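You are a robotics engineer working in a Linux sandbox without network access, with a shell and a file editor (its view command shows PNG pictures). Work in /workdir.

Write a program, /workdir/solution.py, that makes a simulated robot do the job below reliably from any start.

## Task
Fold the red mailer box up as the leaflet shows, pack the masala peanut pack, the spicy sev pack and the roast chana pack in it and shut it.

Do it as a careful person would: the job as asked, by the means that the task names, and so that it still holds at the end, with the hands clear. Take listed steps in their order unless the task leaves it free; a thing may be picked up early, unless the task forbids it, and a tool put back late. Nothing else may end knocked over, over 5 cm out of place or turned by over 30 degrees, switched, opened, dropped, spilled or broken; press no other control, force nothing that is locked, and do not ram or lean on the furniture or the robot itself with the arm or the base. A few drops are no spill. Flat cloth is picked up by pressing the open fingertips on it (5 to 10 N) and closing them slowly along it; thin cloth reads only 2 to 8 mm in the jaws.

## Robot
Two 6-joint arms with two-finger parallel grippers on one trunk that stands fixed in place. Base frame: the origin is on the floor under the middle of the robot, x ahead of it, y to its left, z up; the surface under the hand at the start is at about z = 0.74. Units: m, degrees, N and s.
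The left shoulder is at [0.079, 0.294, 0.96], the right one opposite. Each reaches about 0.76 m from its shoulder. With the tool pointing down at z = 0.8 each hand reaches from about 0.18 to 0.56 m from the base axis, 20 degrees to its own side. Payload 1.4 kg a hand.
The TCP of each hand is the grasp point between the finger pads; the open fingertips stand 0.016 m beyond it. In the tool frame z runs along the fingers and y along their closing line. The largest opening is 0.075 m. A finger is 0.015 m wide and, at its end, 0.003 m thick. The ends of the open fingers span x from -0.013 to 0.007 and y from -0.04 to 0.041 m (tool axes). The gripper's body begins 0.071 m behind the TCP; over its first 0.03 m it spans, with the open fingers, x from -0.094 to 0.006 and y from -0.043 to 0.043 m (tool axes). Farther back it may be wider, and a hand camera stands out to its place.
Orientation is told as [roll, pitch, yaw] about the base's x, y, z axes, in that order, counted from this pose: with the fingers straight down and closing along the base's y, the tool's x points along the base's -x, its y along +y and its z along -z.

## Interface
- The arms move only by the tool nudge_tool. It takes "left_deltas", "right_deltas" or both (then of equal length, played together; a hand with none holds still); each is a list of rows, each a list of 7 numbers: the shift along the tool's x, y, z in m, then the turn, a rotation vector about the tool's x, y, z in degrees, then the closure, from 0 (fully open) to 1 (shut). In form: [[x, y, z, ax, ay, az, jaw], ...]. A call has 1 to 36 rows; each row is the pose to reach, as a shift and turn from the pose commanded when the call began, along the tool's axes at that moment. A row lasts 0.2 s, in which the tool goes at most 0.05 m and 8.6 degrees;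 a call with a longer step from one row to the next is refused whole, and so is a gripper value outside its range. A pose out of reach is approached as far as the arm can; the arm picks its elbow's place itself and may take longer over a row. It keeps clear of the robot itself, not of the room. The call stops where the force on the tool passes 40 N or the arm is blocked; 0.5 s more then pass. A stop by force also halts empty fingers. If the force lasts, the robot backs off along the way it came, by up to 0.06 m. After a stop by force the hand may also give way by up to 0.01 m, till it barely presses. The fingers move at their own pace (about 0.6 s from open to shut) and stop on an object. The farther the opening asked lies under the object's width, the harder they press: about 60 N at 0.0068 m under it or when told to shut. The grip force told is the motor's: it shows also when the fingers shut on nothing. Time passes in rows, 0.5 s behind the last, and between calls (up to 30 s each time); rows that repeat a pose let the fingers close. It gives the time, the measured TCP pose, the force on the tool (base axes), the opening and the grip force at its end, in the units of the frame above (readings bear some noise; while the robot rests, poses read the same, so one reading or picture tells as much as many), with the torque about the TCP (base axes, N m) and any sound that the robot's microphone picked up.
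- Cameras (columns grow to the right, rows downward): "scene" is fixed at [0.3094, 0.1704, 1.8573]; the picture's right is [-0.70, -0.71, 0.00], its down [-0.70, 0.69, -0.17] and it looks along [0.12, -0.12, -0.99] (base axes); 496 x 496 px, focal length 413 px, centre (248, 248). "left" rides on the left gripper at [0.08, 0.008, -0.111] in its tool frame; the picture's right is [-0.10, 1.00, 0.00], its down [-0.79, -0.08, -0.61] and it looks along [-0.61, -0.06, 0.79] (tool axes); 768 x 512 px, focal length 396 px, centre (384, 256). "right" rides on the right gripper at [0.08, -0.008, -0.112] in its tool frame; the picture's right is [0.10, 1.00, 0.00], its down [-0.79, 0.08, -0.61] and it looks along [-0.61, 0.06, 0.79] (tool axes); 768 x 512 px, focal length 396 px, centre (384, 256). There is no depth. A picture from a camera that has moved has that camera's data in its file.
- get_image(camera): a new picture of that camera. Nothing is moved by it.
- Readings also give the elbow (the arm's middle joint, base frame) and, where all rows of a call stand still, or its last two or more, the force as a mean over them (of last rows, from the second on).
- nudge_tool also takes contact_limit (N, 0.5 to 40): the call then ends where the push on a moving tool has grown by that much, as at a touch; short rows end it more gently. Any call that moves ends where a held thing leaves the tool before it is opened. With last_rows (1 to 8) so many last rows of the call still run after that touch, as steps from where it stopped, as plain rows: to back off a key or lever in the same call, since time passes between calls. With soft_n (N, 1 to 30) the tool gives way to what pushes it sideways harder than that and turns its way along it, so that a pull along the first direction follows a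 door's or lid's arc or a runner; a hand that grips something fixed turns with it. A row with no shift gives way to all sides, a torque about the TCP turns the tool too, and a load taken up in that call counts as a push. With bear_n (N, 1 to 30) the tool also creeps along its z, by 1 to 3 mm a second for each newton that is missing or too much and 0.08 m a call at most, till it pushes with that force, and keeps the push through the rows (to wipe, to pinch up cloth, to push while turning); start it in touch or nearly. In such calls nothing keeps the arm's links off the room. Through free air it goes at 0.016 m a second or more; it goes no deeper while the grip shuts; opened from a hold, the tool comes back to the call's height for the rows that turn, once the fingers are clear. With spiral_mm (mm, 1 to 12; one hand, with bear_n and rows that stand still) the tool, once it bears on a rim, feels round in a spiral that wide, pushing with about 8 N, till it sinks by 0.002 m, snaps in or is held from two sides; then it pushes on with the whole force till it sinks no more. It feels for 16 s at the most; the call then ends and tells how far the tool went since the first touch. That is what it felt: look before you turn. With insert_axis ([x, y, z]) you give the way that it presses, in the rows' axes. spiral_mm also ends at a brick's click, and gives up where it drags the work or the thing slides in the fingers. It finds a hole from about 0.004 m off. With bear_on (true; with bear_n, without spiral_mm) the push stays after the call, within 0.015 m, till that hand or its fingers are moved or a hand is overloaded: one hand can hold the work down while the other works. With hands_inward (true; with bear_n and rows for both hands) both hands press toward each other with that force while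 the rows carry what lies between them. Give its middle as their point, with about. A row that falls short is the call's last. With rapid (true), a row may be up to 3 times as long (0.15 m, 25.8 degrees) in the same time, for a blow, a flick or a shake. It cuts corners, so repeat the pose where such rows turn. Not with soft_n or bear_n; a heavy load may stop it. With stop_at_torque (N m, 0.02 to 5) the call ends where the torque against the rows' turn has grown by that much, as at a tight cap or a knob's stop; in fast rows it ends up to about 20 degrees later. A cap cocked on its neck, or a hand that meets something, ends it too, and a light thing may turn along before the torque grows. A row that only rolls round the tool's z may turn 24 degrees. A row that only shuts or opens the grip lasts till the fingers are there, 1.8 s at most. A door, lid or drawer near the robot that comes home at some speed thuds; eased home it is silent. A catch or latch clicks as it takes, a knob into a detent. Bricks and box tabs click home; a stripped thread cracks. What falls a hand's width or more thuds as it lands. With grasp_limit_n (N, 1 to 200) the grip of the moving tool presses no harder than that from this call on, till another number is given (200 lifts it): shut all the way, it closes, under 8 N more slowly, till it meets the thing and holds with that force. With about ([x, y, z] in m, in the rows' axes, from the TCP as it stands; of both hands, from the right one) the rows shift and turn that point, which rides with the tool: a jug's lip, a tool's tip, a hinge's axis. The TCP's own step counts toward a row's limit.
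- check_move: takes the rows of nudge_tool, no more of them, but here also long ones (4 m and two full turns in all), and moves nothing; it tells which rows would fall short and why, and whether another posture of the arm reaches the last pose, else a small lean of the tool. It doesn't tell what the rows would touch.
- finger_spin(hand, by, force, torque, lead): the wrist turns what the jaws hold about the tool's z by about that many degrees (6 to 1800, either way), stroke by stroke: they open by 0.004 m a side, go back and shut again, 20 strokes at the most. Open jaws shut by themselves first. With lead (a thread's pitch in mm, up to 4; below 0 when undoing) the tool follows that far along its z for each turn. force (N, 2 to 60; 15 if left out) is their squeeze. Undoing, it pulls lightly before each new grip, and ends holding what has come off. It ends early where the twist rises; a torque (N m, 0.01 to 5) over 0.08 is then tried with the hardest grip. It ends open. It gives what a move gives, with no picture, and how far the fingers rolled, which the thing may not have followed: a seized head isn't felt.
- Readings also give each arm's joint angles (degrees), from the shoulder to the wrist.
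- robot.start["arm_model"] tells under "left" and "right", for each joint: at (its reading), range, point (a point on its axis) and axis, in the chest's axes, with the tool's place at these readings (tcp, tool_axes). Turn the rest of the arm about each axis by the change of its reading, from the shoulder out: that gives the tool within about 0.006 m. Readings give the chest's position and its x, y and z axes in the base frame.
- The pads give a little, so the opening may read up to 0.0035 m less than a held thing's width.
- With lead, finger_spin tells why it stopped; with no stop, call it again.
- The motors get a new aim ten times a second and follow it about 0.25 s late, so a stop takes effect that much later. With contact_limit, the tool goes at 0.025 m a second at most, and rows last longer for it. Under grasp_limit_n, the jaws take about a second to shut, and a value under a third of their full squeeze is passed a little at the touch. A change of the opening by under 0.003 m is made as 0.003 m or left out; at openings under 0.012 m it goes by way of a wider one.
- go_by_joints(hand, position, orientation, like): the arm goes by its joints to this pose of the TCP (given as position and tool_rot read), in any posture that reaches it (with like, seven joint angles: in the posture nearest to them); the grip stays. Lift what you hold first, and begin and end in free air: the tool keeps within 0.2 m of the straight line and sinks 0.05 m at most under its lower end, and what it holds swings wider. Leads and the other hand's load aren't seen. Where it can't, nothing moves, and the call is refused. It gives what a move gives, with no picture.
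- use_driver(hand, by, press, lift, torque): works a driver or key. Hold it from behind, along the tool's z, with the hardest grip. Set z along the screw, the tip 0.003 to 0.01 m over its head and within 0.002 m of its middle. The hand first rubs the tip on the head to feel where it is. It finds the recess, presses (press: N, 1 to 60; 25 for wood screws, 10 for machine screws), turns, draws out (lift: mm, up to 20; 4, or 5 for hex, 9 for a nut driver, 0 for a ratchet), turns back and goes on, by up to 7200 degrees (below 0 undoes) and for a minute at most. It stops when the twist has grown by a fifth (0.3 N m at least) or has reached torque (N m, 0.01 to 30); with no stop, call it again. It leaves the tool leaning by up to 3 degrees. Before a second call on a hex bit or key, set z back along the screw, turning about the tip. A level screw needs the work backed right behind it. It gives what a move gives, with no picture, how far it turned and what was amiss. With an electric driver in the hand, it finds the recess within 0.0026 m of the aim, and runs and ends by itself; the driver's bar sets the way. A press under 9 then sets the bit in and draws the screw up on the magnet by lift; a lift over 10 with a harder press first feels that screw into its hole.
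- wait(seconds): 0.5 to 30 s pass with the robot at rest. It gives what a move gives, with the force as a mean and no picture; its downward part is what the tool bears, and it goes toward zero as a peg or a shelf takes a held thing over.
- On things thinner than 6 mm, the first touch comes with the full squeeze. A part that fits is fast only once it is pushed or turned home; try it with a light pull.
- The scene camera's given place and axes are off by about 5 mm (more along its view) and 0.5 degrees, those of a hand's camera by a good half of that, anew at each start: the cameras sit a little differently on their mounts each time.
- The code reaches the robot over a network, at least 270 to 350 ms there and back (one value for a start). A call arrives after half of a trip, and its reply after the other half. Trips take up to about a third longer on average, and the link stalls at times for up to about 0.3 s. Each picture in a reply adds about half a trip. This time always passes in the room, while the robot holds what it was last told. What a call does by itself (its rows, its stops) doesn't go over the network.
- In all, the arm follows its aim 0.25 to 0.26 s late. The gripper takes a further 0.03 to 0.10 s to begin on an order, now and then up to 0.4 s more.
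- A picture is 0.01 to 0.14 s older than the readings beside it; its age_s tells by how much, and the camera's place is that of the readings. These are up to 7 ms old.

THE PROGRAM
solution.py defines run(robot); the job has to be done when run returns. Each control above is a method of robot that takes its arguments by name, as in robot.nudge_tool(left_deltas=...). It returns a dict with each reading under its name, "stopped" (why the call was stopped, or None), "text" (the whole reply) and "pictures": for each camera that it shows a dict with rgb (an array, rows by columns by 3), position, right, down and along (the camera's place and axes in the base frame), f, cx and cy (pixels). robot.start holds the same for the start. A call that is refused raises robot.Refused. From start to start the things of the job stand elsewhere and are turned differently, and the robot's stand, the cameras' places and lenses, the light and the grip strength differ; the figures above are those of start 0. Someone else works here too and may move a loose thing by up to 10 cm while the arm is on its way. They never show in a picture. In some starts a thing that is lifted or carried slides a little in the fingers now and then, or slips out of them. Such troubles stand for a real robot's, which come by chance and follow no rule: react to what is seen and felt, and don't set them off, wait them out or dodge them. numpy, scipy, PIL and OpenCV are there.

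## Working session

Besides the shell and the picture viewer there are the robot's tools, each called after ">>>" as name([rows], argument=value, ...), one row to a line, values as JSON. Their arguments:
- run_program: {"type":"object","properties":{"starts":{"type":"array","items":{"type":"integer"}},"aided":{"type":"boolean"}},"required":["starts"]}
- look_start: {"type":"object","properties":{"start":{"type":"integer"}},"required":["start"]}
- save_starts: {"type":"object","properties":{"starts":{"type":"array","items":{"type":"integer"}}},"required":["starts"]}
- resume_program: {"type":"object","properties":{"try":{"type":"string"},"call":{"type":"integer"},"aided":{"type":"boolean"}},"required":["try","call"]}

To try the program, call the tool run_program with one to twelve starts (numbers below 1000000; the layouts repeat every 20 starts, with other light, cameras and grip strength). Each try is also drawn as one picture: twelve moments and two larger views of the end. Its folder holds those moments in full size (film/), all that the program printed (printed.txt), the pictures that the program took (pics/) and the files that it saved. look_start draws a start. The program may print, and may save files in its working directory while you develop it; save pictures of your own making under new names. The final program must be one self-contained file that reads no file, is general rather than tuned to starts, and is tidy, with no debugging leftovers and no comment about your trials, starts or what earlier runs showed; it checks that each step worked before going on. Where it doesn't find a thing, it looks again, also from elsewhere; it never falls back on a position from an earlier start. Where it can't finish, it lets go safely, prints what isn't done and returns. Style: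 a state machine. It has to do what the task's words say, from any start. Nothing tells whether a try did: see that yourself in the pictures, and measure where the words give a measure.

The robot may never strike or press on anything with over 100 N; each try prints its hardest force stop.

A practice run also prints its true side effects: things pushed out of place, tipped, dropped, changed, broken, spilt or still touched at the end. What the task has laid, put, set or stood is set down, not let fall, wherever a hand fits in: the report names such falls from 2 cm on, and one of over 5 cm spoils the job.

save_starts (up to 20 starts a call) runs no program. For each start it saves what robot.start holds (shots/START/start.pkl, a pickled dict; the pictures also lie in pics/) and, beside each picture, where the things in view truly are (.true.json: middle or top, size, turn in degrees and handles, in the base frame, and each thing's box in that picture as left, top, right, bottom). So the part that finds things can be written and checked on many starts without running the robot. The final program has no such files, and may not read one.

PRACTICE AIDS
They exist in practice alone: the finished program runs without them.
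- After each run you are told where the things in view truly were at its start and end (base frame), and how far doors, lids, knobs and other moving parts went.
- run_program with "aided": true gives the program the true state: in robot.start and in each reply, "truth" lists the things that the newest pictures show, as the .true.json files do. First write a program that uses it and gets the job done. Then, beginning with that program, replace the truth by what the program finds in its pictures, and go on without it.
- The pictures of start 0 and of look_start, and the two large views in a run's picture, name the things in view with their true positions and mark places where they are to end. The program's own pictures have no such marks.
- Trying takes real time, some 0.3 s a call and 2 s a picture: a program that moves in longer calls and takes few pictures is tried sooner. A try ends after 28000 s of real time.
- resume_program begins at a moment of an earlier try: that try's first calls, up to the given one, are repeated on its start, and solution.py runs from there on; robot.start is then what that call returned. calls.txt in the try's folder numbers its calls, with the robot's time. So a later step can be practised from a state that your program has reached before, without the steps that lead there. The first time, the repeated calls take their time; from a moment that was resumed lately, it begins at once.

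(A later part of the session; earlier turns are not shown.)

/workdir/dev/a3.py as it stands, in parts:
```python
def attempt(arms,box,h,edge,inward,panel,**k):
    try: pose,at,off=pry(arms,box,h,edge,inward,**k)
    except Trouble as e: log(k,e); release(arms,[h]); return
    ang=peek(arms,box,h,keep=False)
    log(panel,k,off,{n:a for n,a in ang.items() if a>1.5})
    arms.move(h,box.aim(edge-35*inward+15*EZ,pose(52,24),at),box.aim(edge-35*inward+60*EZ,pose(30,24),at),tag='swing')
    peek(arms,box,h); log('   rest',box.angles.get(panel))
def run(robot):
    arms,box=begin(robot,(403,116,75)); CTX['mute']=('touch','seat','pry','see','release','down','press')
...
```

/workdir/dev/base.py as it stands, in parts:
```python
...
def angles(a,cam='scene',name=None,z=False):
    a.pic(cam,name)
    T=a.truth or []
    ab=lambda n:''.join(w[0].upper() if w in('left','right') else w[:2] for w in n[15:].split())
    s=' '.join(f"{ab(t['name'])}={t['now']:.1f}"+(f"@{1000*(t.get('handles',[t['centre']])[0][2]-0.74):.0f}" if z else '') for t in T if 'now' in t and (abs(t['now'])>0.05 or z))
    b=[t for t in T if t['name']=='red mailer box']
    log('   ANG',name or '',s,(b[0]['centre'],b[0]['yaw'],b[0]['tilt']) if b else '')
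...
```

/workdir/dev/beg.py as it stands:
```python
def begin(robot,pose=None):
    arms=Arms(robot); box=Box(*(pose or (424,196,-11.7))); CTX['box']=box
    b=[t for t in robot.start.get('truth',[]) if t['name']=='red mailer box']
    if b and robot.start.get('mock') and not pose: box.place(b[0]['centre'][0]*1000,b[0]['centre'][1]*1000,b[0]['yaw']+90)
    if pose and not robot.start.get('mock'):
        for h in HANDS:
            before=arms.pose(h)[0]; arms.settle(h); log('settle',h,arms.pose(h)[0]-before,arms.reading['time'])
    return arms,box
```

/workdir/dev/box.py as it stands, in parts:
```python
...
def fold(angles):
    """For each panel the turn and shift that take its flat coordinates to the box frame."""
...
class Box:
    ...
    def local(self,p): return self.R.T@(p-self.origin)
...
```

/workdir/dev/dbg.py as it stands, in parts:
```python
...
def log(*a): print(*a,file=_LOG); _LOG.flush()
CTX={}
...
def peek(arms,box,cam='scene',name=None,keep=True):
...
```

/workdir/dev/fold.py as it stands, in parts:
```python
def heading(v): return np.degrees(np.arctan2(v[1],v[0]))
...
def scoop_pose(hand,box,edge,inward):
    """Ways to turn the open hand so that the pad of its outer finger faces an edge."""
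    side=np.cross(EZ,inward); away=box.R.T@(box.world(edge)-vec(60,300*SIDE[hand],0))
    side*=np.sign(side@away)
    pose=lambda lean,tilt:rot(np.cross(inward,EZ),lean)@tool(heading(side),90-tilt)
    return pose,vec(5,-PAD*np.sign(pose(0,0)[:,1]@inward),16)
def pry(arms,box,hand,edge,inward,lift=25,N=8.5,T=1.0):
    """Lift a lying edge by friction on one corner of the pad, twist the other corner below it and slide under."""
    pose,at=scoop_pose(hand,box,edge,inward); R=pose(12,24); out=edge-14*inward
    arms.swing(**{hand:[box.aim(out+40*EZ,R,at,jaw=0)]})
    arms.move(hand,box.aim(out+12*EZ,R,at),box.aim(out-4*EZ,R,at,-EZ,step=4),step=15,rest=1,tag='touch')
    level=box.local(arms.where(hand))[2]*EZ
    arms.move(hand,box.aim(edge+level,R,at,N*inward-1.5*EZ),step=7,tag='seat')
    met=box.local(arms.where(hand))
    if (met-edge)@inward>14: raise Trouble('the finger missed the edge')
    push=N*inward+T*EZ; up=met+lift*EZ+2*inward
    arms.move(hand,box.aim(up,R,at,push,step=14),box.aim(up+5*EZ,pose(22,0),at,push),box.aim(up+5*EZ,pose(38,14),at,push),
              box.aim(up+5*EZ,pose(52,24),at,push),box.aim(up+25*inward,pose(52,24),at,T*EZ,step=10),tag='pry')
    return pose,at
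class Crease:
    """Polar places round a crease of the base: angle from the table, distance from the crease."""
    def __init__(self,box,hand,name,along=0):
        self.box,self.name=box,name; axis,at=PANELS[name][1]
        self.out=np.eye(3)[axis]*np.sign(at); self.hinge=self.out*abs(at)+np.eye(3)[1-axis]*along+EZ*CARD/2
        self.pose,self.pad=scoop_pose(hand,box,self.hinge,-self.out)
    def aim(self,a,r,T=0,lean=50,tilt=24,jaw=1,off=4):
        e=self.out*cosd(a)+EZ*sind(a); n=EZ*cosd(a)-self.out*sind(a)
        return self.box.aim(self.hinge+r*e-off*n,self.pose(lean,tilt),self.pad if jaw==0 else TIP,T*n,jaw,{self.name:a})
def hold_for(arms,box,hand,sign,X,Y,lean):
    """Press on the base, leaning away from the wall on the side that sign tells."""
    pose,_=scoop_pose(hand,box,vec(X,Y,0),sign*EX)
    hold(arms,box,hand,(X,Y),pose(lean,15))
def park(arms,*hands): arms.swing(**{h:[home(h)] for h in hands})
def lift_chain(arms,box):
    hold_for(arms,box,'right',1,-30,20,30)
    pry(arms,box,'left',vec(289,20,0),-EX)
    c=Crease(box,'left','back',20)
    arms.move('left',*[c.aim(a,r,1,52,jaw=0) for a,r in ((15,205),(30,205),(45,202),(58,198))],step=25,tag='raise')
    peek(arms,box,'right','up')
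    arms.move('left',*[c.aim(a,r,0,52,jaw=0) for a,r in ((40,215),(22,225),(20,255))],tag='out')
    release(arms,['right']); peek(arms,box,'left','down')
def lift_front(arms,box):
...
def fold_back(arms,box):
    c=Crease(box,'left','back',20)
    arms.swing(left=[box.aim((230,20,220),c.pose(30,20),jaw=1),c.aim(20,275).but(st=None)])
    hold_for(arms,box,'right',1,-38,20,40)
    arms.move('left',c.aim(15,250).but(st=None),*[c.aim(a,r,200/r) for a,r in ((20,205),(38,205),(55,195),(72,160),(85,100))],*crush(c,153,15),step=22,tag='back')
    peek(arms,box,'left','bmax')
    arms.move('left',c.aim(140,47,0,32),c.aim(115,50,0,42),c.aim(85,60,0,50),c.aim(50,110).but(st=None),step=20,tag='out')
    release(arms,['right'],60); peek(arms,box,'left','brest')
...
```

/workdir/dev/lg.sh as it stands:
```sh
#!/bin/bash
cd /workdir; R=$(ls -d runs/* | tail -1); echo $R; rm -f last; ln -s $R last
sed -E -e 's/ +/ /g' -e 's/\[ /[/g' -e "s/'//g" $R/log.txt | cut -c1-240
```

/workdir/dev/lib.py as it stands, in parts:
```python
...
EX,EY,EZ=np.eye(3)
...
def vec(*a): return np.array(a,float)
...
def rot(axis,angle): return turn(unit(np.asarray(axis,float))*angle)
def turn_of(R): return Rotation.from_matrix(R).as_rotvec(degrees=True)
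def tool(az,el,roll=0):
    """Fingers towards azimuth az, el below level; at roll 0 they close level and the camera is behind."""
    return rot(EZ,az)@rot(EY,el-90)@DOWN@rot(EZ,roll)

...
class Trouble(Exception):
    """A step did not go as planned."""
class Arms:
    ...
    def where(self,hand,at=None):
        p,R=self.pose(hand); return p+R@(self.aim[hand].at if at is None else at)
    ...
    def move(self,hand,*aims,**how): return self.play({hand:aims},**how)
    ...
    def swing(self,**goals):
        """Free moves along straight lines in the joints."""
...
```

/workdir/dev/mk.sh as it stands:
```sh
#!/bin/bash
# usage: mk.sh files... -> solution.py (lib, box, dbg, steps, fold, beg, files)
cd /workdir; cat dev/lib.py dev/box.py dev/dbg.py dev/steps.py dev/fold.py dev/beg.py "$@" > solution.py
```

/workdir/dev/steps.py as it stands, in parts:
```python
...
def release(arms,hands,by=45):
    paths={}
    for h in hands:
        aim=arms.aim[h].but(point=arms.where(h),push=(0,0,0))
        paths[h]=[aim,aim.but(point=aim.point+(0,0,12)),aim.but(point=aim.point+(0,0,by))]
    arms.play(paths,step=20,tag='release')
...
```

```bash
cd /workdir; sed -n 14,26p runs/044_start0/calls.txt | cut -c1-120
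cat > dev/a5.py <<'E'
def attempt(arms,box,h,edge,inward,N,seq,lift=25):
    pose0,at=scoop_pose(h,box,edge,inward); lead=np.sign(np.cross(pose0(0,0)[:,0],inward)[2])
    pose=lambda lean,tilt,yaw:rot(EZ,lead*yaw)@pose0(lean,tilt)
    R=pose(*seq[0]); out=edge-14*inward
    arms.swing(**{h:[box.aim(out+40*EZ,R,at,jaw=0)]})
    arms.move(h,box.aim(out+12*EZ,R,at),box.aim(out-4*EZ,R,at,-EZ,step=4),step=15,rest=1,tag='touch')
    level=box.local(arms.where(h))[2]*EZ
    arms.move(h,box.aim(edge+level,R,at,N*inward-1.5*EZ),step=7,tag='seat')
    met=box.local(arms.where(h)); push=N*inward+EZ; up=met+lift*EZ+2*inward; trace=[]
    for group in ([seq[0]],seq[1:-1],[seq[-1]]):
        arms.move(h,*[box.aim(up,pose(*s),at,push,step=14) for s in group],tag='pry')
        d=box.local(arms.where(h))-met; trace.append((round(d@inward),round(d[2])))
        if d@inward>22: break
    ang=peek(arms,box,h,keep=False); a=ang.get('lid',0)
    arms.move(h,box.aim(up+25*inward,pose(*seq[-1]),at,step=10),tag='pry'); ang=peek(arms,box,h,keep=False)
    log(N,seq,(met-edge).round(),trace,a,'UNDER' if ang.get('lid',0)>2 else 'lost')
    arms.move(h,box.aim(edge-35*inward+15*EZ,pose(*seq[-1]),at),box.aim(edge-35*inward+60*EZ,pose(30,24,0),at),tag='swing')
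    peek(arms,box,h)
def run(robot):
    arms,box=begin(robot,(412,111,93)); CTX['mute']=('touch','seat','pry','see','release','down','press')
    hold_for(arms,box,'right',1,-30,20,30)
    for N in (7,9):
        for seq in ([(12,24,0),(22,0,0),(38,14,0),(52,24,0)],
                    [(12,24,12),(22,0,12),(38,14,0),(52,24,0)],
                    [(12,24,12),(30,24,12),(52,24,0)],
                    [(12,24,12),(12,-14,20),(20,-14,-20),(30,10,-20),(52,24,0)],
                    [(12,24,12),(12,-14,20),(12,-14,-25),(12,30,-25),(52,24,0)],
                    [(7,24,12),(7,-10,20),(7,-10,-15),(7,30,-15),(52,24,0)]):
            attempt(arms,box,'left',vec(289,20,0),-EX,N,seq)
E
dev/mk.sh dev/a5.py;  python3 dev/dry.py | sort | uniq | head -20
```

```text
14 29.5 s nudge_tool
15 30.9 s nudge_tool
16 33.7 s nudge_tool
17 36.0 s nudge_tool
18 36.3 s get_image
19 38.7 s nudge_tool
20 41.3 s nudge_tool
21 44.7 s nudge_tool
22 46.6 s nudge_tool
23 49.0 s nudge_tool
24 51.6 s nudge_tool
25 55.7 s nudge_tool
26 58.3 s nudge_tool
```

>>> resume_program(try="044_start0", call=18, aided=true)

```text
start 0: the program ran to its end; ended at 251 s after 134 calls; force stops 0; side effects: gift is still touched; picture: runs/045_start0/film.png
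truly, at the start (base frame, m): red mailer box middle [0.424, 0.196, 0.741], turned -102.0 degrees; masala peanut pack middle [0.352, -0.226, 0.757], turned -77.0 degrees; red mailer box inside top [0.427, 0.195, 0.743], turned -102.0 degrees; spicy sev pack middle [0.426, -0.205, 0.757], turned -74.0 degrees; roast chana pack middle [0.499, -0.184, 0.757], turned -71.0 degrees; red mailer box front wall middle [0.337, 0.214, 0.741], turned to 0.0 degrees (shut 90.0, open 0.0); red mailer box right front ear middle [0.314, 0.101, 0.741], turned to -0.0 degrees (shut 90.0, open 0.0); red mailer box right outer wall middle [0.398, 0.072, 0.741], turned to -0.0 degrees (shut 90.0, open 0.0); red mailer box left front ear middle [0.361, 0.326, 0.741], turned to -0.0 degrees (shut 90.0, open 0.0); red mailer box right wall top middle [0.391, 0.037, 0.741], turned to 0.0 degrees (shut 90.0, open 0.0); red mailer box back wall middle [0.511, 0.178, 0.741], turned to -0.0 degrees (shut 90.0, open 0.0); red mailer box left outer wall middle [0.449, 0.319, 0.741], turned to -0.0 degrees (shut 90.0, open 0.0); red mailer box right back ear middle [0.486, 0.065, 0.741], turned to 0.0 degrees (shut 90.0, open 0.0); red mailer box right inner wall middle [0.384, 0.003, 0.741], turned to 0.0 degrees (shut 90.0, open 0.0); red mailer box left wall top middle [0.456, 0.354, 0.741], turned to 0.0 degrees (shut 90.0, open 0.0); red mailer box left back ear middle [0.533, 0.291, 0.741], turned to 0.0 degrees (shut 90.0, open 0.0)
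truly, at the end (base frame, m): red mailer box middle [0.413, 0.108, 0.741], turned 3.0 degrees; masala peanut pack middle [0.352, -0.226, 0.757], turned -77.0 degrees; red mailer box inside top [0.413, 0.112, 0.743], turned 3.0 degrees; spicy sev pack middle [0.426, -0.205, 0.757], turned -74.0 degrees; roast chana pack middle [0.499, -0.184, 0.757], turned -71.0 degrees; red mailer box front wall middle [0.419, 0.019, 0.742], turned to 0.0 degrees (shut 90.0, open 0.0); red mailer box tuck flap middle [0.397, 0.367, 0.742], turned to 1.1 degrees (shut 90.0, open 0.0); red mailer box left front ear middle [0.304, 0.013, 0.742], turned to 0.1 degrees (shut 90.0, open 0.0); red mailer box left outer wall middle [0.287, 0.1, 0.742], turned to 0.1 degrees (shut 90.0, open 0.0); red mailer box back wall middle [0.408, 0.197, 0.742], turned to 0.1 degrees (shut 90.0, open 0.0); red mailer box left wall top middle [0.252, 0.098, 0.742], turned to -0.0 degrees (shut 90.0, open 0.0); red mailer box right front ear middle [0.533, 0.027, 0.742], turned to 0.1 degrees (shut 90.0, open 0.0); red mailer box lid middle [0.402, 0.284, 0.742], turned to -0.1 degrees (shut 90.0, open 0.0); red mailer box right outer wall middle [0.539, 0.115, 0.742], turned to 0.1 degrees (shut 90.0, open 0.0); red mailer box left back ear middle [0.293, 0.188, 0.742], turned to 0.1 degrees (shut 90.0, open 0.0); red mailer box left lid wing middle [0.297, 0.278, 0.742], turned to 0.0 degrees (shut 90.0, open 0.0)
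truly, parts that move: red mailer box front wall turns from 90 (shut) to 0 (open) degrees: 0 at the start, 0 to 0 on the way, 0 at the end; red mailer box right front ear turns from 90 (shut) to 0 (open) degrees: -0 at the start, -0 to 0.1 on the way, 0.1 at the end; red mailer box right outer wall turns from 90 (shut) to 0 (open) degrees: -0 at the start, -0 to 0.1 on the way, 0.1 at the end; red mailer box left front ear turns from 90 (shut) to 0 (open) degrees: -0 at the start, -0 to 0.1 on the way, 0.1 at the end; red mailer box right wall top turns from 90 (shut) to 0 (open) degrees: 0 at the start, 0 to 0.1 on the way, 0.1 at the end; red mailer box back wall turns from 90 (shut) to 0 (open) degrees: -0 at the start, -0 to 10 on the way, 0.1 at the end; red mailer box left outer wall turns from 90 (shut) to 0 (open) degrees: -0 at the start, -0 to 0.1 on the way, 0.1 at the end; red mailer box right back ear turns from 90 (shut) to 0 (open) degrees: 0 at the start, 0 to 0.2 on the way, 0.2 at the end
```

```bash
cd /workdir; dev/lg.sh
```

```text
runs/045_start0
settle left [0. 0.4 -0.1] 37.5
settle right [-0.3 0.3 0. ] 38.5
7 [(12, 24, 0), (22, 0, 0), (38, 14, 0), (52, 24, 0)] [1. 0. 3.] [(1, 24), (2, 26), (27, 36)] -0.1 lost
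7 [(12, 24, 12), (22, 0, 12), (38, 14, 0), (52, 24, 0)] [-1. 0. 3.] [(1, 25), (24, 33)] 7.5 UNDER
7 [(12, 24, 12), (30, 24, 12), (52, 24, 0)] [1. 1. 3.] [(1, 25), (1, 27), (32, 36)] 7.1 UNDER
7 [(12, 24, 12), (12, -14, 20), (20, -14, -20), (30, 10, -20), (52, 24, 0)] [0. -0. 3.] [(1, 25), (5, 28), (30, 37)] 7.2 UNDER
7 [(12, 24, 12), (12, -14, 20), (12, -14, -25), (12, 30, -25), (52, 24, 0)] [-1. -0. 3.] [(1, 24), (3, 28), (31, 37)] 7.1 UNDER
7 [(7, 24, 12), (7, -10, 20), (7, -10, -15), (7, 30, -15), (52, 24, 0)] [-1. 1. 3.] [(1, 25), (3, 27), (30, 36)] 7.1 UNDER
9 [(12, 24, 0), (22, 0, 0), (38, 14, 0), (52, 24, 0)] [-1. -0. 3.] [(1, 24), (39, 37)] 8.8 UNDER
9 [(12, 24, 12), (22, 0, 12), (38, 14, 0), (52, 24, 0)] [-1. -1. 3.] [(1, 25), (33, 37)] 8.7 UNDER
9 [(12, 24, 12), (30, 24, 12), (52, 24, 0)] [-2. 1. 3.] [(1, 25), (2, 26), (41, 40)] 8.1 UNDER
9 [(12, 24, 12), (12, -14, 20), (20, -14, -20), (30, 10, -20), (52, 24, 0)] [-1. 0. 3.] [(1, 24), (4, 28), (38, 38)] 7.8 UNDER
9 [(12, 24, 12), (12, -14, 20), (12, -14, -25), (12, 30, -25), (52, 24, 0)] [-1. -0. 3.] [(1, 24), (3, 28), (37, 39)] 7.7 UNDER
9 [(7, 24, 12), (7, -10, 20), (7, -10, -15), (7, 30, -15), (52, 24, 0)] [-1. 1. 3.] [(1, 25), (3, 27), (40, 40)] 8.0 UNDER
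```

```bash
cd /workdir
python3 - <<'E'
s=open('/workdir/dev/a5.py').read()
s=s[:s.index('def run')].replace("lift=25):","lift=25,T=1,panel='lid'):").replace("N*inward+EZ","N*inward+T*EZ").replace("ang.get('lid',0)","ang.get(panel,0)").replace("log(N,seq","log(N,lift,T,seq")
s=s.replace("    peek(arms,box,h)\n","    peek(arms,box,h); log('  rest',box.angles.get(panel))\n")
s+='''def run(robot):
    arms,box=begin(robot,(412,111,93)); CTX['mute']=('touch','seat','pry','see','release','down','press')
    park(arms,'right'); hold_for(arms,box,'left',-1,48,30,35)
    for N,lift,T in ((8,6,1.5),(10,6,1.5),(8,10,2),(10,10,2),(12,10,1.5)):
        for seq in ([(12,24,12),(30,24,12),(52,24,0)],[(12,24,14),(20,8,14),(38,14,0),(52,24,0)]):
            attempt(arms,box,'right',vec(-121.6,30,0),EX,N,seq,lift,T,'front')
            if box.angles.get('front',0)>2.5: return
'''
open('/workdir/dev/a6.py','w').write(s)
E
dev/mk.sh dev/a6.py;  python3 dev/dry.py | sort | uniq | head -20
```

```text
(no output)
```

>>> resume_program(try="044_start0", call=18, aided=true)

```text
start 0: the program ran to its end; ended at 217 s after 113 calls; force stops 0; side effects: gift is still touched; picture: runs/046_start0/film.png
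truly, at the start (base frame, m): red mailer box middle [0.424, 0.196, 0.741], turned -102.0 degrees; masala peanut pack middle [0.352, -0.226, 0.757], turned -77.0 degrees; red mailer box inside top [0.427, 0.195, 0.743], turned -102.0 degrees; spicy sev pack middle [0.426, -0.205, 0.757], turned -74.0 degrees; roast chana pack middle [0.499, -0.184, 0.757], turned -71.0 degrees; red mailer box front wall middle [0.337, 0.214, 0.741], turned to 0.0 degrees (shut 90.0, open 0.0); red mailer box right front ear middle [0.314, 0.101, 0.741], turned to -0.0 degrees (shut 90.0, open 0.0); red mailer box right outer wall middle [0.398, 0.072, 0.741], turned to -0.0 degrees (shut 90.0, open 0.0); red mailer box left front ear middle [0.361, 0.326, 0.741], turned to -0.0 degrees (shut 90.0, open 0.0); red mailer box right wall top middle [0.391, 0.037, 0.741], turned to 0.0 degrees (shut 90.0, open 0.0); red mailer box back wall middle [0.511, 0.178, 0.741], turned to -0.0 degrees (shut 90.0, open 0.0); red mailer box left outer wall middle [0.449, 0.319, 0.741], turned to -0.0 degrees (shut 90.0, open 0.0); red mailer box right back ear middle [0.486, 0.065, 0.741], turned to 0.0 degrees (shut 90.0, open 0.0); red mailer box right inner wall middle [0.384, 0.003, 0.741], turned to 0.0 degrees (shut 90.0, open 0.0); red mailer box left wall top middle [0.456, 0.354, 0.741], turned to 0.0 degrees (shut 90.0, open 0.0); red mailer box left back ear middle [0.533, 0.291, 0.741], turned to 0.0 degrees (shut 90.0, open 0.0)
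truly, at the end (base frame, m): red mailer box middle [0.413, 0.12, 0.741], turned 4.0 degrees; red mailer box inside top [0.413, 0.124, 0.743], turned 4.0 degrees; spicy sev pack middle [0.426, -0.205, 0.757], turned -74.0 degrees; roast chana pack middle [0.499, -0.184, 0.757], turned -71.0 degrees; red mailer box back wall middle [0.406, 0.209, 0.742], turned to 0.0 degrees (shut 90.0, open 0.0); red mailer box left back ear middle [0.292, 0.199, 0.742], turned to 0.1 degrees (shut 90.0, open 0.0); red mailer box front wall middle [0.42, 0.032, 0.742], turned to -0.0 degrees (shut 90.0, open 0.0); red mailer box left outer wall middle [0.287, 0.111, 0.742], turned to 0.2 degrees (shut 90.0, open 0.0); red mailer box lid middle [0.4, 0.296, 0.742], turned to -0.0 degrees (shut 90.0, open 0.0); red mailer box left front ear middle [0.305, 0.024, 0.742], turned to 0.0 degrees (shut 90.0, open 0.0); red mailer box left lid wing middle [0.294, 0.288, 0.742], turned to 0.1 degrees (shut 90.0, open 0.0); red mailer box left wall top middle [0.252, 0.108, 0.742], turned to -0.0 degrees (shut 90.0, open 0.0); red mailer box right back ear middle [0.521, 0.216, 0.742], turned to 0.2 degrees (shut 90.0, open 0.0); red mailer box right outer wall middle [0.539, 0.129, 0.742], turned to 0.2 degrees (shut 90.0, open 0.0); red mailer box left inner wall middle [0.216, 0.106, 0.742], turned to -0.0 degrees (shut 90.0, open 0.0); red mailer box right front ear middle [0.534, 0.041, 0.742], turned to 0.1 degrees (shut 90.0, open 0.0)
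truly, parts that move: red mailer box front wall turns from 90 (shut) to 0 (open) degrees: 0 at the start, 0 to 8.3 on the way, -0 at the end; red mailer box right front ear turns from 90 (shut) to 0 (open) degrees: -0 at the start, -0 to 0.1 on the way, 0.1 at the end; red mailer box right outer wall turns from 90 (shut) to 0 (open) degrees: -0 at the start, -0 to 0.2 on the way, 0.2 at the end; red mailer box left front ear turns from 90 (shut) to 0 (open) degrees: -0 at the start, -0 to 0.1 on the way, 0 at the end; red mailer box right wall top turns from 90 (shut) to 0 (open) degrees: 0 at the start, 0 to 0 on the way, 0 at the end; red mailer box back wall turns from 90 (shut) to 0 (open) degrees: -0 at the start, -0 to 0.8 on the way, 0 at the end; red mailer box left outer wall turns from 90 (shut) to 0 (open) degrees: -0 at the start, -0 to 0.2 on the way, 0.2 at the end; red mailer box right back ear turns from 90 (shut) to 0 (open) degrees: 0 at the start, 0 to 0.2 on the way, 0.2 at the end
```

```bash
cd /workdir; dev/lg.sh
```

```text
runs/046_start0
settle left [0. 0.4 -0.1] 37.5
settle right [-0.3 0.3 0. ] 38.5
8 6 1.5 [(12, 24, 12), (30, 24, 12), (52, 24, 0)] [3. 3. 1.] [(1, 5), (1, 6), (1, 6)] 4.3 lost
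 rest 0.0
8 6 1.5 [(12, 24, 14), (20, 8, 14), (38, 14, 0), (52, 24, 0)] [57. -7. 18.] [(66, 36)] -0.0 lost
 rest -0.0
10 6 1.5 [(12, 24, 12), (30, 24, 12), (52, 24, 0)] [5. 2. 1.] [(3, 5), (4, 7), (37, 34)] 0.6 lost
 rest 0.6
10 6 1.5 [(12, 24, 14), (20, 8, 14), (38, 14, 0), (52, 24, 0)] [4. 1. 2.] [(1, 5), (0, 4), (35, 33)] 0.4 lost
 rest 0.4
8 10 2 [(12, 24, 12), (30, 24, 12), (52, 24, 0)] [3. 2. 1.] [(1, 7), (1, 10), (1, 11)] 6.3 lost
 rest 1.0
8 10 2 [(12, 24, 14), (20, 8, 14), (38, 14, 0), (52, 24, 0)] [4. 2. 1.] [(0, 6), (1, 9), (1, 11)] 6.6 lost
 rest 1.0
10 10 2 [(12, 24, 12), (30, 24, 12), (52, 24, 0)] [4. 2. 2.] [(1, 8), (1, 9), (46, 55)] 0.2 lost
 rest 0.2
10 10 2 [(12, 24, 14), (20, 8, 14), (38, 14, 0), (52, 24, 0)] [4. 3. 2.] [(1, 7), (1, 9), (1, 10)] 7.5 lost
 rest 0.8
12 10 1.5 [(12, 24, 12), (30, 24, 12), (52, 24, 0)] [5. 3. 1.] [(1, 6), (1, 8), (0, 11)] 8.3 lost
 rest 1.0
12 10 1.5 [(12, 24, 14), (20, 8, 14), (38, 14, 0), (52, 24, 0)] [5. 2. 2.] [(1, 7), (63, 52)] -0.0 lost
 rest -0.0
```

```bash
cd /workdir; python3 - <<'E'
s=open('/workdir/dev/fold.py').read()
s=s.replace("""    pose=lambda lean,tilt:rot(np.cross(inward,EZ),lean)@tool(heading(side),90-tilt)
""","""    lead=np.cross(inward,side)[2]
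    pose=lambda lean,tilt,yaw=0:rot(EZ,lead*yaw)@rot(np.cross(inward,EZ),lean)@tool(heading(side),90-tilt)
""")
s=s.replace("R=pose(12,24); out","R=pose(12,24,13); out")
s=s.replace("box.aim(up+5*EZ,pose(22,0),at,push),box.aim(up+5*EZ,pose(38,14),at,push),\n              box.aim(up+5*EZ,pose(52,24),at,push),box.aim(up+25*inward,pose(52,24),at,T*EZ,step=10)",
"box.aim(up,pose(22,0,13),at,push),box.aim(up,pose(38,14),at,push),\n              box.aim(up,pose(52,24),at,push),box.aim(up+25*inward+5*EZ,pose(52,24),at,T*EZ,step=10)")
s=s[:s.index('def run')]
open('/workdir/dev/fold.py','w').write(s)
E
cat > dev/a4.py <<'E'
CTX['mute']=('touch','seat','release','down','press','shove')
def run(robot):
    arms,box=begin(robot,(412,111,93))
    lift_chain(arms,box); lift_front(arms,box); fold_back(arms,box)
E
dev/mk.sh dev/a4.py;  python3 dev/dry.py | grep -E "MARGIN|GAP|CHEST"
```

```text
(no output)
```

>>> resume_program(try="044_start0", call=18, aided=true)

```text
start 0: the program ran to its end; ended at 120 s after 38 calls; force stops 0; side effects: none; picture: runs/047_start0/film.png
truly, at the start (base frame, m): red mailer box middle [0.424, 0.196, 0.741], turned -102.0 degrees; masala peanut pack middle [0.352, -0.226, 0.757], turned -77.0 degrees; red mailer box inside top [0.427, 0.195, 0.743], turned -102.0 degrees; spicy sev pack middle [0.426, -0.205, 0.757], turned -74.0 degrees; roast chana pack middle [0.499, -0.184, 0.757], turned -71.0 degrees; red mailer box front wall middle [0.337, 0.214, 0.741], turned to 0.0 degrees (shut 90.0, open 0.0); red mailer box right front ear middle [0.314, 0.101, 0.741], turned to -0.0 degrees (shut 90.0, open 0.0); red mailer box right outer wall middle [0.398, 0.072, 0.741], turned to -0.0 degrees (shut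 90.0, open 0.0); red mailer box left front ear middle [0.361, 0.326, 0.741], turned to -0.0 degrees (shut 90.0, open 0.0); red mailer box right wall top middle [0.391, 0.037, 0.741], turned to 0.0 degrees (shut 90.0, open 0.0); red mailer box back wall middle [0.511, 0.178, 0.741], turned to -0.0 degrees (shut 90.0, open 0.0); red mailer box left outer wall middle [0.449, 0.319, 0.741], turned to -0.0 degrees (shut 90.0, open 0.0); red mailer box right back ear middle [0.486, 0.065, 0.741], turned to 0.0 degrees (shut 90.0, open 0.0); red mailer box right inner wall middle [0.384, 0.003, 0.741], turned to 0.0 degrees (shut 90.0, open 0.0); red mailer box left wall top middle [0.456, 0.354, 0.741], turned to 0.0 degrees (shut 90.0, open 0.0); red mailer box left back ear middle [0.533, 0.291, 0.741], turned to 0.0 degrees (shut 90.0, open 0.0)
truly, at the end (base frame, m): red mailer box middle [0.413, 0.111, 0.741], turned 3.0 degrees; masala peanut pack middle [0.352, -0.226, 0.757], turned -77.0 degrees; red mailer box inside top [0.413, 0.115, 0.743], turned 3.0 degrees; spicy sev pack middle [0.426, -0.205, 0.757], turned -74.0 degrees; roast chana pack middle [0.499, -0.184, 0.757], turned -71.0 degrees; red mailer box front wall middle [0.418, 0.023, 0.742], turned to 0.0 degrees (shut 90.0, open 0.0); red mailer box lid middle [0.404, 0.287, 0.741], turned to -0.0 degrees (shut 90.0, open 0.0); red mailer box back wall middle [0.408, 0.2, 0.742], turned to 0.0 degrees (shut 90.0, open 0.0); red mailer box left front ear middle [0.303, 0.018, 0.742], turned to 0.1 degrees (shut 90.0, open 0.0); red mailer box left outer wall middle [0.287, 0.104, 0.742], turned to 0.0 degrees (shut 90.0, open 0.0); red mailer box left lid wing middle [0.298, 0.282, 0.742], turned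 to 0.4 degrees (shut 90.0, open 0.0); red mailer box left back ear middle [0.294, 0.193, 0.742], turned to 0.1 degrees (shut 90.0, open 0.0); red mailer box tuck flap middle [0.399, 0.371, 0.742], turned to 1.0 degrees (shut 90.0, open 0.0); red mailer box left wall top middle [0.252, 0.103, 0.742], turned to 0.0 degrees (shut 90.0, open 0.0); red mailer box right lid wing middle [0.51, 0.293, 0.742], turned to 0.6 degrees (shut 90.0, open 0.0); red mailer box right front ear middle [0.533, 0.03, 0.742], turned to 0.1 degrees (shut 90.0, open 0.0)
truly, parts that move: red mailer box front wall turns from 90 (shut) to 0 (open) degrees: 0 at the start, 0 to 0 on the way, 0 at the end; red mailer box right front ear turns from 90 (shut) to 0 (open) degrees: -0 at the start, -0 to 0.1 on the way, 0.1 at the end; red mailer box right outer wall turns from 90 (shut) to 0 (open) degrees: -0 at the start, -0 to -0 on the way, -0 at the end; red mailer box left front ear turns from 90 (shut) to 0 (open) degrees: -0 at the start, -0 to 0.1 on the way, 0.1 at the end; red mailer box right wall top turns from 90 (shut) to 0 (open) degrees: 0 at the start, 0 to 0.1 on the way, 0.1 at the end; red mailer box back wall turns from 90 (shut) to 0 (open) degrees: -0 at the start, -0 to -0 on the way, 0 at the end; red mailer box left outer wall turns from 90 (shut) to 0 (open) degrees: -0 at the start, -0 to -0 on the way, 0 at the end; red mailer box right back ear turns from 90 (shut) to 0 (open) degrees: 0 at the start, 0 to 0.2 on the way, 0.2 at the end
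```

```bash
cd /workdir; dev/lg.sh
```

```text
runs/047_start0
settle left [0. 0.4 -0.1] 37.5
settle right [-0.3 0.3 0. ] 38.5
t58 pry l at[262.7 20.3 32.8] e[0. 0.3 -0.3] F[0.1 -0.4 1. ] w75.0
t60 raise l at[161.8 19. 171.2] e[-3. -1. 4.] F[-0.6 -0.4 -0.9] w75.0
 SEE up {} ([0.413, 0.112, 0.741], 93.0, 0)
t62 out l at[295.6 20.1 86.3] e[-1.8 0.1 1.5] F[0.3 0.3 0.3] w75.0
 SEE down {tuck: 1.0} ([0.413, 0.112, 0.742], 93.0, 0)
t74 tip l at[103.3 25.3 4.7] e[1.9 5.3 0.7] F[-0.5 -0.8 -6.9] w0.0
 SEE tipped {wingR: 0.6, tuck: 1.0} ([0.413, 0.112, 0.742], 93.0, 0)
t79 under r at[-100.9 20.9 11.4] e[-0.2 0.9 1.5] F[0.6 -0.3 -0.8] w75.0
t89 raise r at[-69.9 12.5 56.4] e[20.7 -7.5 25.5] F[-0. 0.2 0.4] w75.0
 SEE fup {wingR: 0.6} ([0.413, 0.111, 0.741], 93.0, 0)
t92 out r at[-181.6 22.6 81. ] e[-0. 2.6 -3.1] F[-0.9 0.4 1.1] w75.0
 SEE fdown {} ([0.413, 0.111, 0.741], 93.0, 0)
t112 back l at[17.4 59.6 5.9] e[1.1 39.6 -20.3] F[-2.5 -0.5 -6.9] w0.0
 SEE bmax {} ([0.414, 0.113, 0.741], 93.0, 0)
t116 out l at[129.5 22.5 80.4] e[-0.6 2.5 -2.6] F[0.7 0.3 0.8] w0.0
 SEE brest {tuck: 1.0, wingR: 0.6} ([0.413, 0.111, 0.741], 93.0, 0)
```

```bash
cd /workdir
cat > dev/a7.py <<'E'
def flick(arms,box,h,edge,inward,panel,states,N,T,lean=10,step=16):
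    pose,at=scoop_pose(h,box,edge,inward); R=pose(lean,24,13); out=edge-14*inward
    arms.swing(**{h:[box.aim(out+40*EZ,R,at,jaw=0)]})
    arms.move(h,box.aim(out+12*EZ,R,at),box.aim(out-4*EZ,R,at,-EZ,step=4),step=15,rest=1,tag='touch')
    level=box.local(arms.where(h))[2]*EZ
    arms.move(h,box.aim(edge+level,R,at,N*inward-1.5*EZ),step=7,tag='seat')
    met=box.local(arms.where(h)); aims=[]
    for k,st in enumerate(states):
        Rp,tp=fold(st)[panel]
        aims.append(box.aim(Rp@edge+tp+met-edge,pose(lean+np.linalg.norm(turn_of(Rp))*0.3,24,13),at,Rp@(N*inward+T[k]*EZ),st=st))
    arms.move(h,*aims,step=step,tag='lift'); ang=peek(arms,box,h,keep=False)
    here=box.local(arms.where(h)); R=box.R.T@arms.aim[h].R
    arms.move(h,box.aim(here-45*inward+10*EZ,R,at),tag='swing'); peek(arms,box,h)
    log(N,T,step,(met-edge).round(),'top',{k:v for k,v in ang.items() if v>1.5},'rest',{k:v for k,v in box.angles.items() if v>0.7})
def run(robot):
    arms,box=begin(robot,(412,111,93)); CTX['mute']=('touch','seat','see','release','down','press')
    park(arms,'right'); hold_for(arms,box,'left',-1,48,30,35)
    for N in (8,8,9,7,10):
        flick(arms,box,'right',vec(-121.6,30,0),EX,'front',[{'front':a} for a in (12,24,36,46)],N,(2.5,3.7,4,3.7),step=30)
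        if box.angles.get('front',0)>8: break
    release(arms,['left']); park(arms,'left','right')
    hold_for(arms,box,'right',1,-10,20,20)
    for N in (8,8,9,7,10):
        flick(arms,box,'left',vec(289,20,0),-EX,'tuck',[{'back':a,'lid':b,'tuck':c} for a,b,c in ((3,5,3),(6,10,6),(10,16,10),(14,22,13))],N,(1,1.6,2.2,2.6),step=40)
        if box.angles.get('lid',0)>3: break
E
dev/mk.sh dev/a7.py;  python3 dev/dry.py | grep -E "MARGIN|GAP|CHEST" | sort | uniq
```

```text
(no output)
```

>>> resume_program(try="044_start0", call=18, aided=true)

```text
start 0: the program ran to its end; ended at 138 s after 60 calls; force stops 0; side effects: gift is still touched; picture: runs/048_start0/film.png
truly, at the start (base frame, m): red mailer box middle [0.424, 0.196, 0.741], turned -102.0 degrees; masala peanut pack middle [0.352, -0.226, 0.757], turned -77.0 degrees; red mailer box inside top [0.427, 0.195, 0.743], turned -102.0 degrees; spicy sev pack middle [0.426, -0.205, 0.757], turned -74.0 degrees; roast chana pack middle [0.499, -0.184, 0.757], turned -71.0 degrees; red mailer box front wall middle [0.337, 0.214, 0.741], turned to 0.0 degrees (shut 90.0, open 0.0); red mailer box right front ear middle [0.314, 0.101, 0.741], turned to -0.0 degrees (shut 90.0, open 0.0); red mailer box right outer wall middle [0.398, 0.072, 0.741], turned to -0.0 degrees (shut 90.0, open 0.0); red mailer box left front ear middle [0.361, 0.326, 0.741], turned to -0.0 degrees (shut 90.0, open 0.0); red mailer box right wall top middle [0.391, 0.037, 0.741], turned to 0.0 degrees (shut 90.0, open 0.0); red mailer box back wall middle [0.511, 0.178, 0.741], turned to -0.0 degrees (shut 90.0, open 0.0); red mailer box left outer wall middle [0.449, 0.319, 0.741], turned to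 -0.0 degrees (shut 90.0, open 0.0); red mailer box right back ear middle [0.486, 0.065, 0.741], turned to 0.0 degrees (shut 90.0, open 0.0); red mailer box right inner wall middle [0.384, 0.003, 0.741], turned to 0.0 degrees (shut 90.0, open 0.0); red mailer box left wall top middle [0.456, 0.354, 0.741], turned to 0.0 degrees (shut 90.0, open 0.0); red mailer box left back ear middle [0.533, 0.291, 0.741], turned to 0.0 degrees (shut 90.0, open 0.0)
truly, at the end (base frame, m): red mailer box middle [0.413, 0.112, 0.741], turned 3.0 degrees; masala peanut pack middle [0.352, -0.226, 0.757], turned -77.0 degrees; red mailer box inside top [0.413, 0.116, 0.743], turned 3.0 degrees; spicy sev pack middle [0.426, -0.205, 0.757], turned -74.0 degrees; roast chana pack middle [0.499, -0.184, 0.757], turned -71.0 degrees; red mailer box front wall middle [0.418, 0.023, 0.742], turned to 0.0 degrees (shut 90.0, open 0.0); red mailer box left outer wall middle [0.287, 0.105, 0.742], turned to 0.2 degrees (shut 90.0, open 0.0); red mailer box back wall middle [0.408, 0.201, 0.741], turned to -0.0 degrees (shut 90.0, open 0.0); red mailer box left front ear middle [0.304, 0.018, 0.742], turned to 0.4 degrees (shut 90.0, open 0.0); red mailer box left back ear middle [0.293, 0.193, 0.742], turned to 0.1 degrees (shut 90.0, open 0.0); red mailer box left wall top middle [0.252, 0.103, 0.742], turned to -0.1 degrees (shut 90.0, open 0.0); red mailer box tuck flap middle [0.398, 0.37, 0.765], turned to 0.8 degrees (shut 90.0, open 0.0); red mailer box right outer wall middle [0.539, 0.119, 0.742], turned to 0.1 degrees (shut 90.0, open 0.0); red mailer box lid middle [0.403, 0.287, 0.751], turned to 9.5 degrees (shut 90.0, open 0.0); red mailer box right front ear middle [0.533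, 0.031, 0.742], turned to 0.3 degrees (shut 90.0, open 0.0); red mailer box left lid wing middle [0.297, 0.281, 0.751], turned to 0.1 degrees (shut 90.0, open 0.0)
truly, parts that move: red mailer box front wall turns from 90 (shut) to 0 (open) degrees: 0 at the start, 0 to 10.2 on the way, 0 at the end; red mailer box right front ear turns from 90 (shut) to 0 (open) degrees: -0 at the start, -0 to 0.3 on the way, 0.3 at the end; red mailer box right outer wall turns from 90 (shut) to 0 (open) degrees: -0 at the start, -0 to 1.6 on the way, 0.1 at the end; red mailer box left front ear turns from 90 (shut) to 0 (open) degrees: -0 at the start, -0 to 0.6 on the way, 0.4 at the end; red mailer box right wall top turns from 90 (shut) to 0 (open) degrees: 0 at the start, -0.1 to 0 on the way, -0.1 at the end; red mailer box back wall turns from 90 (shut) to 0 (open) degrees: -0 at the start, -0 to 14.4 on the way, -0 at the end; red mailer box left outer wall turns from 90 (shut) to 0 (open) degrees: -0 at the start, -0 to 1.8 on the way, 0.2 at the end; red mailer box right back ear turns from 90 (shut) to 0 (open) degrees: 0 at the start, 0 to 0.2 on the way, 0.2 at the end
```

```bash
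cd /workdir; dev/lg.sh
```

```text
runs/048_start0
settle left [0. 0.4 -0.1] 37.5
settle right [-0.3 0.3 0. ] 38.5
t58 lift r at[-114.4 31.3 36.9] e[-14.4 0.2 -11.8] F[9.2 1.6 0.6] w75.0
8 (2.5, 3.7, 4, 3.7) 30 [3. 1. 1.] top {front: 10.2, back: 7.9, outerL: 1.6} rest {}
t69 lift r at[6.4 28.2 75.6] e[49.7 5.8 11.3] F[-0.1 0.4 0.9] w75.0
8 (2.5, 3.7, 4, 3.7) 30 [59. -8. 17.] top {} rest {}
t80 lift r at[-52.7 39.4 57.5] e[45.7 8.2 8.6] F[0.8 0.5 1.1] w75.0
9 (2.5, 3.7, 4, 3.7) 30 [4. 1. 2.] top {} rest {}
t91 lift r at[-113.2 31.6 38.7] e[-13.6 -0.2 -9.4] F[8.9 1.2 -0. ] w75.0
7 (2.5, 3.7, 4, 3.7) 30 [3. 2. 1.] top {front: 10.0, back: 8.7, outerL: 1.8, outerR: 1.6} rest {}
t102 lift r at[-57.1 47.9 50.4] e[41. 15.3 1. ] F[1.6 -0. 1.5] w75.0
10 (2.5, 3.7, 4, 3.7) 30 [5. 3. 2.] top {} rest {}
t126 lift l at[243.8 19.3 123.7] e[-2.9 0.4 -3.7] F[-6.4 1.4 -1.3] w75.0
8 (1, 1.6, 2.2, 2.6) 40 [-1. -1. 3.] top {tuck: 7.5, back: 5.6, lid: 35.2} rest {}
t136 lift l at[212.2 41.4 114.7] e[-29.2 22.2 -12.5] F[-1. 1.1 2. ] w75.0
8 (1, 1.6, 2.2, 2.6) 40 [-6. -1. 3.] top {tuck: 4.0, lid: 34.5, back: 14.4} rest {lid: 9.5, tuck: 0.8}
```

```bash
cd /workdir
python3 - <<'E'
s=open('/workdir/dev/fold.py').read()
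i,j=s.index('def pry('),s.index('class Crease')
s=s[:i]+'''def touch_down(arms,box,hand,point,R,at,jaw):
    arms.swing(**{hand:[box.aim(point+45*EZ,R,at,jaw=jaw)]})
    arms.move(hand,box.aim(point+12*EZ,R,at),box.aim(point-4*EZ,R,at,-EZ,step=4),step=15,rest=1,tag='touch')
    return box.local(arms.where(hand))[2]*EZ
def flick(arms,box,hand,edge,inward,panel,states,lifts,N=8):
    """Lift a lying edge by friction on one corner of a pad, so far that it stays up a little."""
    pose,at=scoop_pose(hand,box,edge,inward); R=pose(10,24,13)
    level=touch_down(arms,box,hand,edge-14*inward,R,at,0)
    arms.move(hand,box.aim(edge+level,R,at,N*inward-1.5*EZ),step=7,tag='seat')
    met=box.local(arms.where(hand)); aims=[]
    if (met-edge)@inward>14: raise Trouble('the finger missed the edge')
    for state,T in zip(states,lifts):
        Rp,tp=fold(state)[panel]
        aims.append(box.aim(Rp@edge+tp+met-edge,pose(10+np.linalg.norm(turn_of(Rp))*0.3,24,13),at,Rp@(N*inward+T*EZ),st=state))
    arms.move(hand,*aims,step=40,tag='flick')
    here=box.local(arms.where(hand))
    arms.move(hand,box.aim(here,pose(25,24),at),box.aim(edge-40*inward+0.7*here[2]*EZ,pose(35,24),at),tag='away')
def slide_under(arms,box,hand,edge,inward,depth=26):
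    pose,at=scoop_pose(hand,box,edge,inward); R=pose(52,24)
    level=touch_down(arms,box,hand,edge-20*inward,R,at,0)
    arms.move(hand,box.aim(edge+level+depth*inward,R,at,1.5*inward-0.5*EZ),step=10,tag='under')
'''+s[j:]
s=s.replace("""    pry(arms,box,'left',vec(289,20,0),-EX)
""","""    flick(arms,box,'left',vec(289,20,0),-EX,'tuck',[{'back':a,'lid':b,'tuck':c} for a,b,c in ((3,5,3),(5,11,6),(6,19,8),(6,27,8))],(1,1.6,2.2,2.5))
    peek(arms,box,'left','flick')
    slide_under(arms,box,'left',vec(289,20,0),-EX); box.angles.update(lid=0,tuck=0)
""")
open('/workdir/dev/fold.py','w').write(s)
E
dev/mk.sh dev/a4.py;  python3 dev/dry.py | grep -E "MARGIN|GAP|CHEST"
```

```text
(no output)
```

>>> resume_program(try="044_start0", call=18, aided=true)

```text
start 0: the program ran to its end; ended at 127 s after 43 calls; force stops 0; side effects: none; picture: runs/049_start0/film.png
truly, at the start (base frame, m): red mailer box middle [0.424, 0.196, 0.741], turned -102.0 degrees; masala peanut pack middle [0.352, -0.226, 0.757], turned -77.0 degrees; red mailer box inside top [0.427, 0.195, 0.743], turned -102.0 degrees; spicy sev pack middle [0.426, -0.205, 0.757], turned -74.0 degrees; roast chana pack middle [0.499, -0.184, 0.757], turned -71.0 degrees; red mailer box front wall middle [0.337, 0.214, 0.741], turned to 0.0 degrees (shut 90.0, open 0.0); red mailer box right front ear middle [0.314, 0.101, 0.741], turned to -0.0 degrees (shut 90.0, open 0.0); red mailer box right outer wall middle [0.398, 0.072, 0.741], turned to -0.0 degrees (shut 90.0, open 0.0); red mailer box left front ear middle [0.361, 0.326, 0.741], turned to -0.0 degrees (shut 90.0, open 0.0); red mailer box right wall top middle [0.391, 0.037, 0.741], turned to 0.0 degrees (shut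 90.0, open 0.0); red mailer box back wall middle [0.511, 0.178, 0.741], turned to -0.0 degrees (shut 90.0, open 0.0); red mailer box left outer wall middle [0.449, 0.319, 0.741], turned to -0.0 degrees (shut 90.0, open 0.0); red mailer box right back ear middle [0.486, 0.065, 0.741], turned to 0.0 degrees (shut 90.0, open 0.0); red mailer box right inner wall middle [0.384, 0.003, 0.741], turned to 0.0 degrees (shut 90.0, open 0.0); red mailer box left wall top middle [0.456, 0.354, 0.741], turned to 0.0 degrees (shut 90.0, open 0.0); red mailer box left back ear middle [0.533, 0.291, 0.741], turned to 0.0 degrees (shut 90.0, open 0.0)
truly, at the end (base frame, m): red mailer box middle [0.412, 0.113, 0.741], turned 3.0 degrees; masala peanut pack middle [0.352, -0.226, 0.757], turned -77.0 degrees; red mailer box inside top [0.412, 0.117, 0.743], turned 3.0 degrees; spicy sev pack middle [0.426, -0.205, 0.757], turned -74.0 degrees; roast chana pack middle [0.499, -0.184, 0.757], turned -71.0 degrees; red mailer box lid middle [0.406, 0.224, 0.818], turned to 76.5 degrees (shut 90.0, open 0.0); red mailer box front wall middle [0.417, 0.024, 0.742], turned to 0.6 degrees (shut 90.0, open 0.0); red mailer box tuck flap middle [0.406, 0.225, 0.901], turned to -21.8 degrees (shut 90.0, open 0.0); red mailer box left lid wing middle [0.3, 0.218, 0.819], turned to -1.3 degrees (shut 90.0, open 0.0); red mailer box back wall middle [0.407, 0.2, 0.753], turned to 20.1 degrees (shut 90.0, open 0.0); red mailer box left front ear middle [0.302, 0.019, 0.742], turned to 0.1 degrees (shut 90.0, open 0.0); red mailer box left outer wall middle [0.286, 0.106, 0.742], turned to 0.2 degrees (shut 90.0, open 0.0); red mailer box left back ear middle [0.292, 0.192, 0.752], turned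 to 0.1 degrees (shut 90.0, open 0.0); red mailer box right lid wing middle [0.512, 0.23, 0.819], turned to -1.3 degrees (shut 90.0, open 0.0); red mailer box left wall top middle [0.25, 0.104, 0.742], turned to -0.0 degrees (shut 90.0, open 0.0); red mailer box right front ear middle [0.532, 0.032, 0.742], turned to 0.1 degrees (shut 90.0, open 0.0)
truly, parts that move: red mailer box front wall turns from 90 (shut) to 0 (open) degrees: 0 at the start, 0 to 6.5 on the way, 0.6 at the end; red mailer box right front ear turns from 90 (shut) to 0 (open) degrees: -0 at the start, -0 to 0.1 on the way, 0.1 at the end; red mailer box right outer wall turns from 90 (shut) to 0 (open) degrees: -0 at the start, -0 to 2.5 on the way, 0.4 at the end; red mailer box left front ear turns from 90 (shut) to 0 (open) degrees: -0 at the start, -0 to 0.1 on the way, 0.1 at the end; red mailer box right wall top turns from 90 (shut) to 0 (open) degrees: 0 at the start, 0 to 0 on the way, 0 at the end; red mailer box back wall turns from 90 (shut) to 0 (open) degrees: -0 at the start, -0 to 53.3 on the way, 20.1 at the end; red mailer box left outer wall turns from 90 (shut) to 0 (open) degrees: -0 at the start, -0 to 2.8 on the way, 0.2 at the end; red mailer box right back ear turns from 90 (shut) to 0 (open) degrees: 0 at the start, 0 to 0.2 on the way, 0.2 at the end
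```

```bash
cd /workdir; dev/lg.sh
```

```text
runs/049_start0
settle left [0. 0.4 -0.1] 37.5
settle right [-0.3 0.3 0. ] 38.5
t55 flick l at[261. 20.2 105. ] e[2.2 0.5 -3. ] F[-8.1 0.8 -0.9] w75.0
t57 away l at[328.4 20.8 73.8] e[-0.6 0.8 0.3] F[-0. 0.2 0.5] w75.0
 SEE flick {lid: 4.5} ([0.413, 0.113, 0.741], 93.0, 0)
t64 under l at[264. 20.2 0.6] e[1. 0.2 0.8] F[-2.2 -0. -1.2] w74.9
t67 raise l at[167.1 17.2 168.2] e[2.3 -2.8 1. ] F[-1.7 0.1 -0.3] w75.0
 SEE up {tuck: 2.6, lid: 24.4, back: 39.8, wingR: 0.6} ([0.413, 0.113, 0.741], 93.0, 0)
t69 out l at[297.3 20.2 85.5] e[-0.1 0.2 0.7] F[0. 0.1 0.4] w75.0
 SEE down {tuck: 1.4, back: 14.4, lid: 8.7} ([0.413, 0.113, 0.741], 93.0, 0)
t80 tip l at[103.3 27.9 4.6] e[3.3 7.9 0.6] F[-0.7 -1.1 -7.5] w0.0
 SEE tipped {back: 13.7, lid: 8.1, wingR: 0.6, tuck: 1.3} ([0.413, 0.115, 0.755], 93.0, 14)
t86 under r at[-101.3 21.7 11.9] e[-0.6 1.7 2. ] F[1. -0.6 -1.2] w75.0
t96 raise r at[-92. 19.8 34. ] e[-1.5 -0.2 3.1] F[5.9 -1.3 -0.3] w75.0
 SEE fup {front: 6.5, back: 13.9, outerL: 2.8, lid: 8.0, outerR: 2.5, wingR: 0.6} ([0.413, 0.115, 0.755], 93.0, 14)
t99 out r at[-182.2 22.8 80.7] e[-0.6 2.8 -3.4] F[-0.7 0.4 0.9] w75.0
 SEE fdown {back: 13.2, lid: 7.8, front: 0.6, wingR: 0.6} ([0.412, 0.113, 0.741], 93.0, 0)
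t119 back l at[-7.2 22.8 38.5] e[-23.5 2.8 12.2] F[-2. -0.4 -12.7] w0.0
 SEE bmax {tuck: -47.9, lid: 137.7, front: 0.6, back: 53.2, wingL: -4.6, wingR: -4.7} ([0.414, 0.115, 0.741], 93.0, 0)
t123 out l at[129.3 21.5 79.8] e[-0.9 1.5 -3.2] F[1.3 0.7 1.5] w0.0
 SEE brest {lid: 76.5, front: 0.6, tuck: -21.8, wingL: -1.3, back: 20.1, wingR: -1.3} ([0.412, 0.113, 0.741], 93.0, 0)
```

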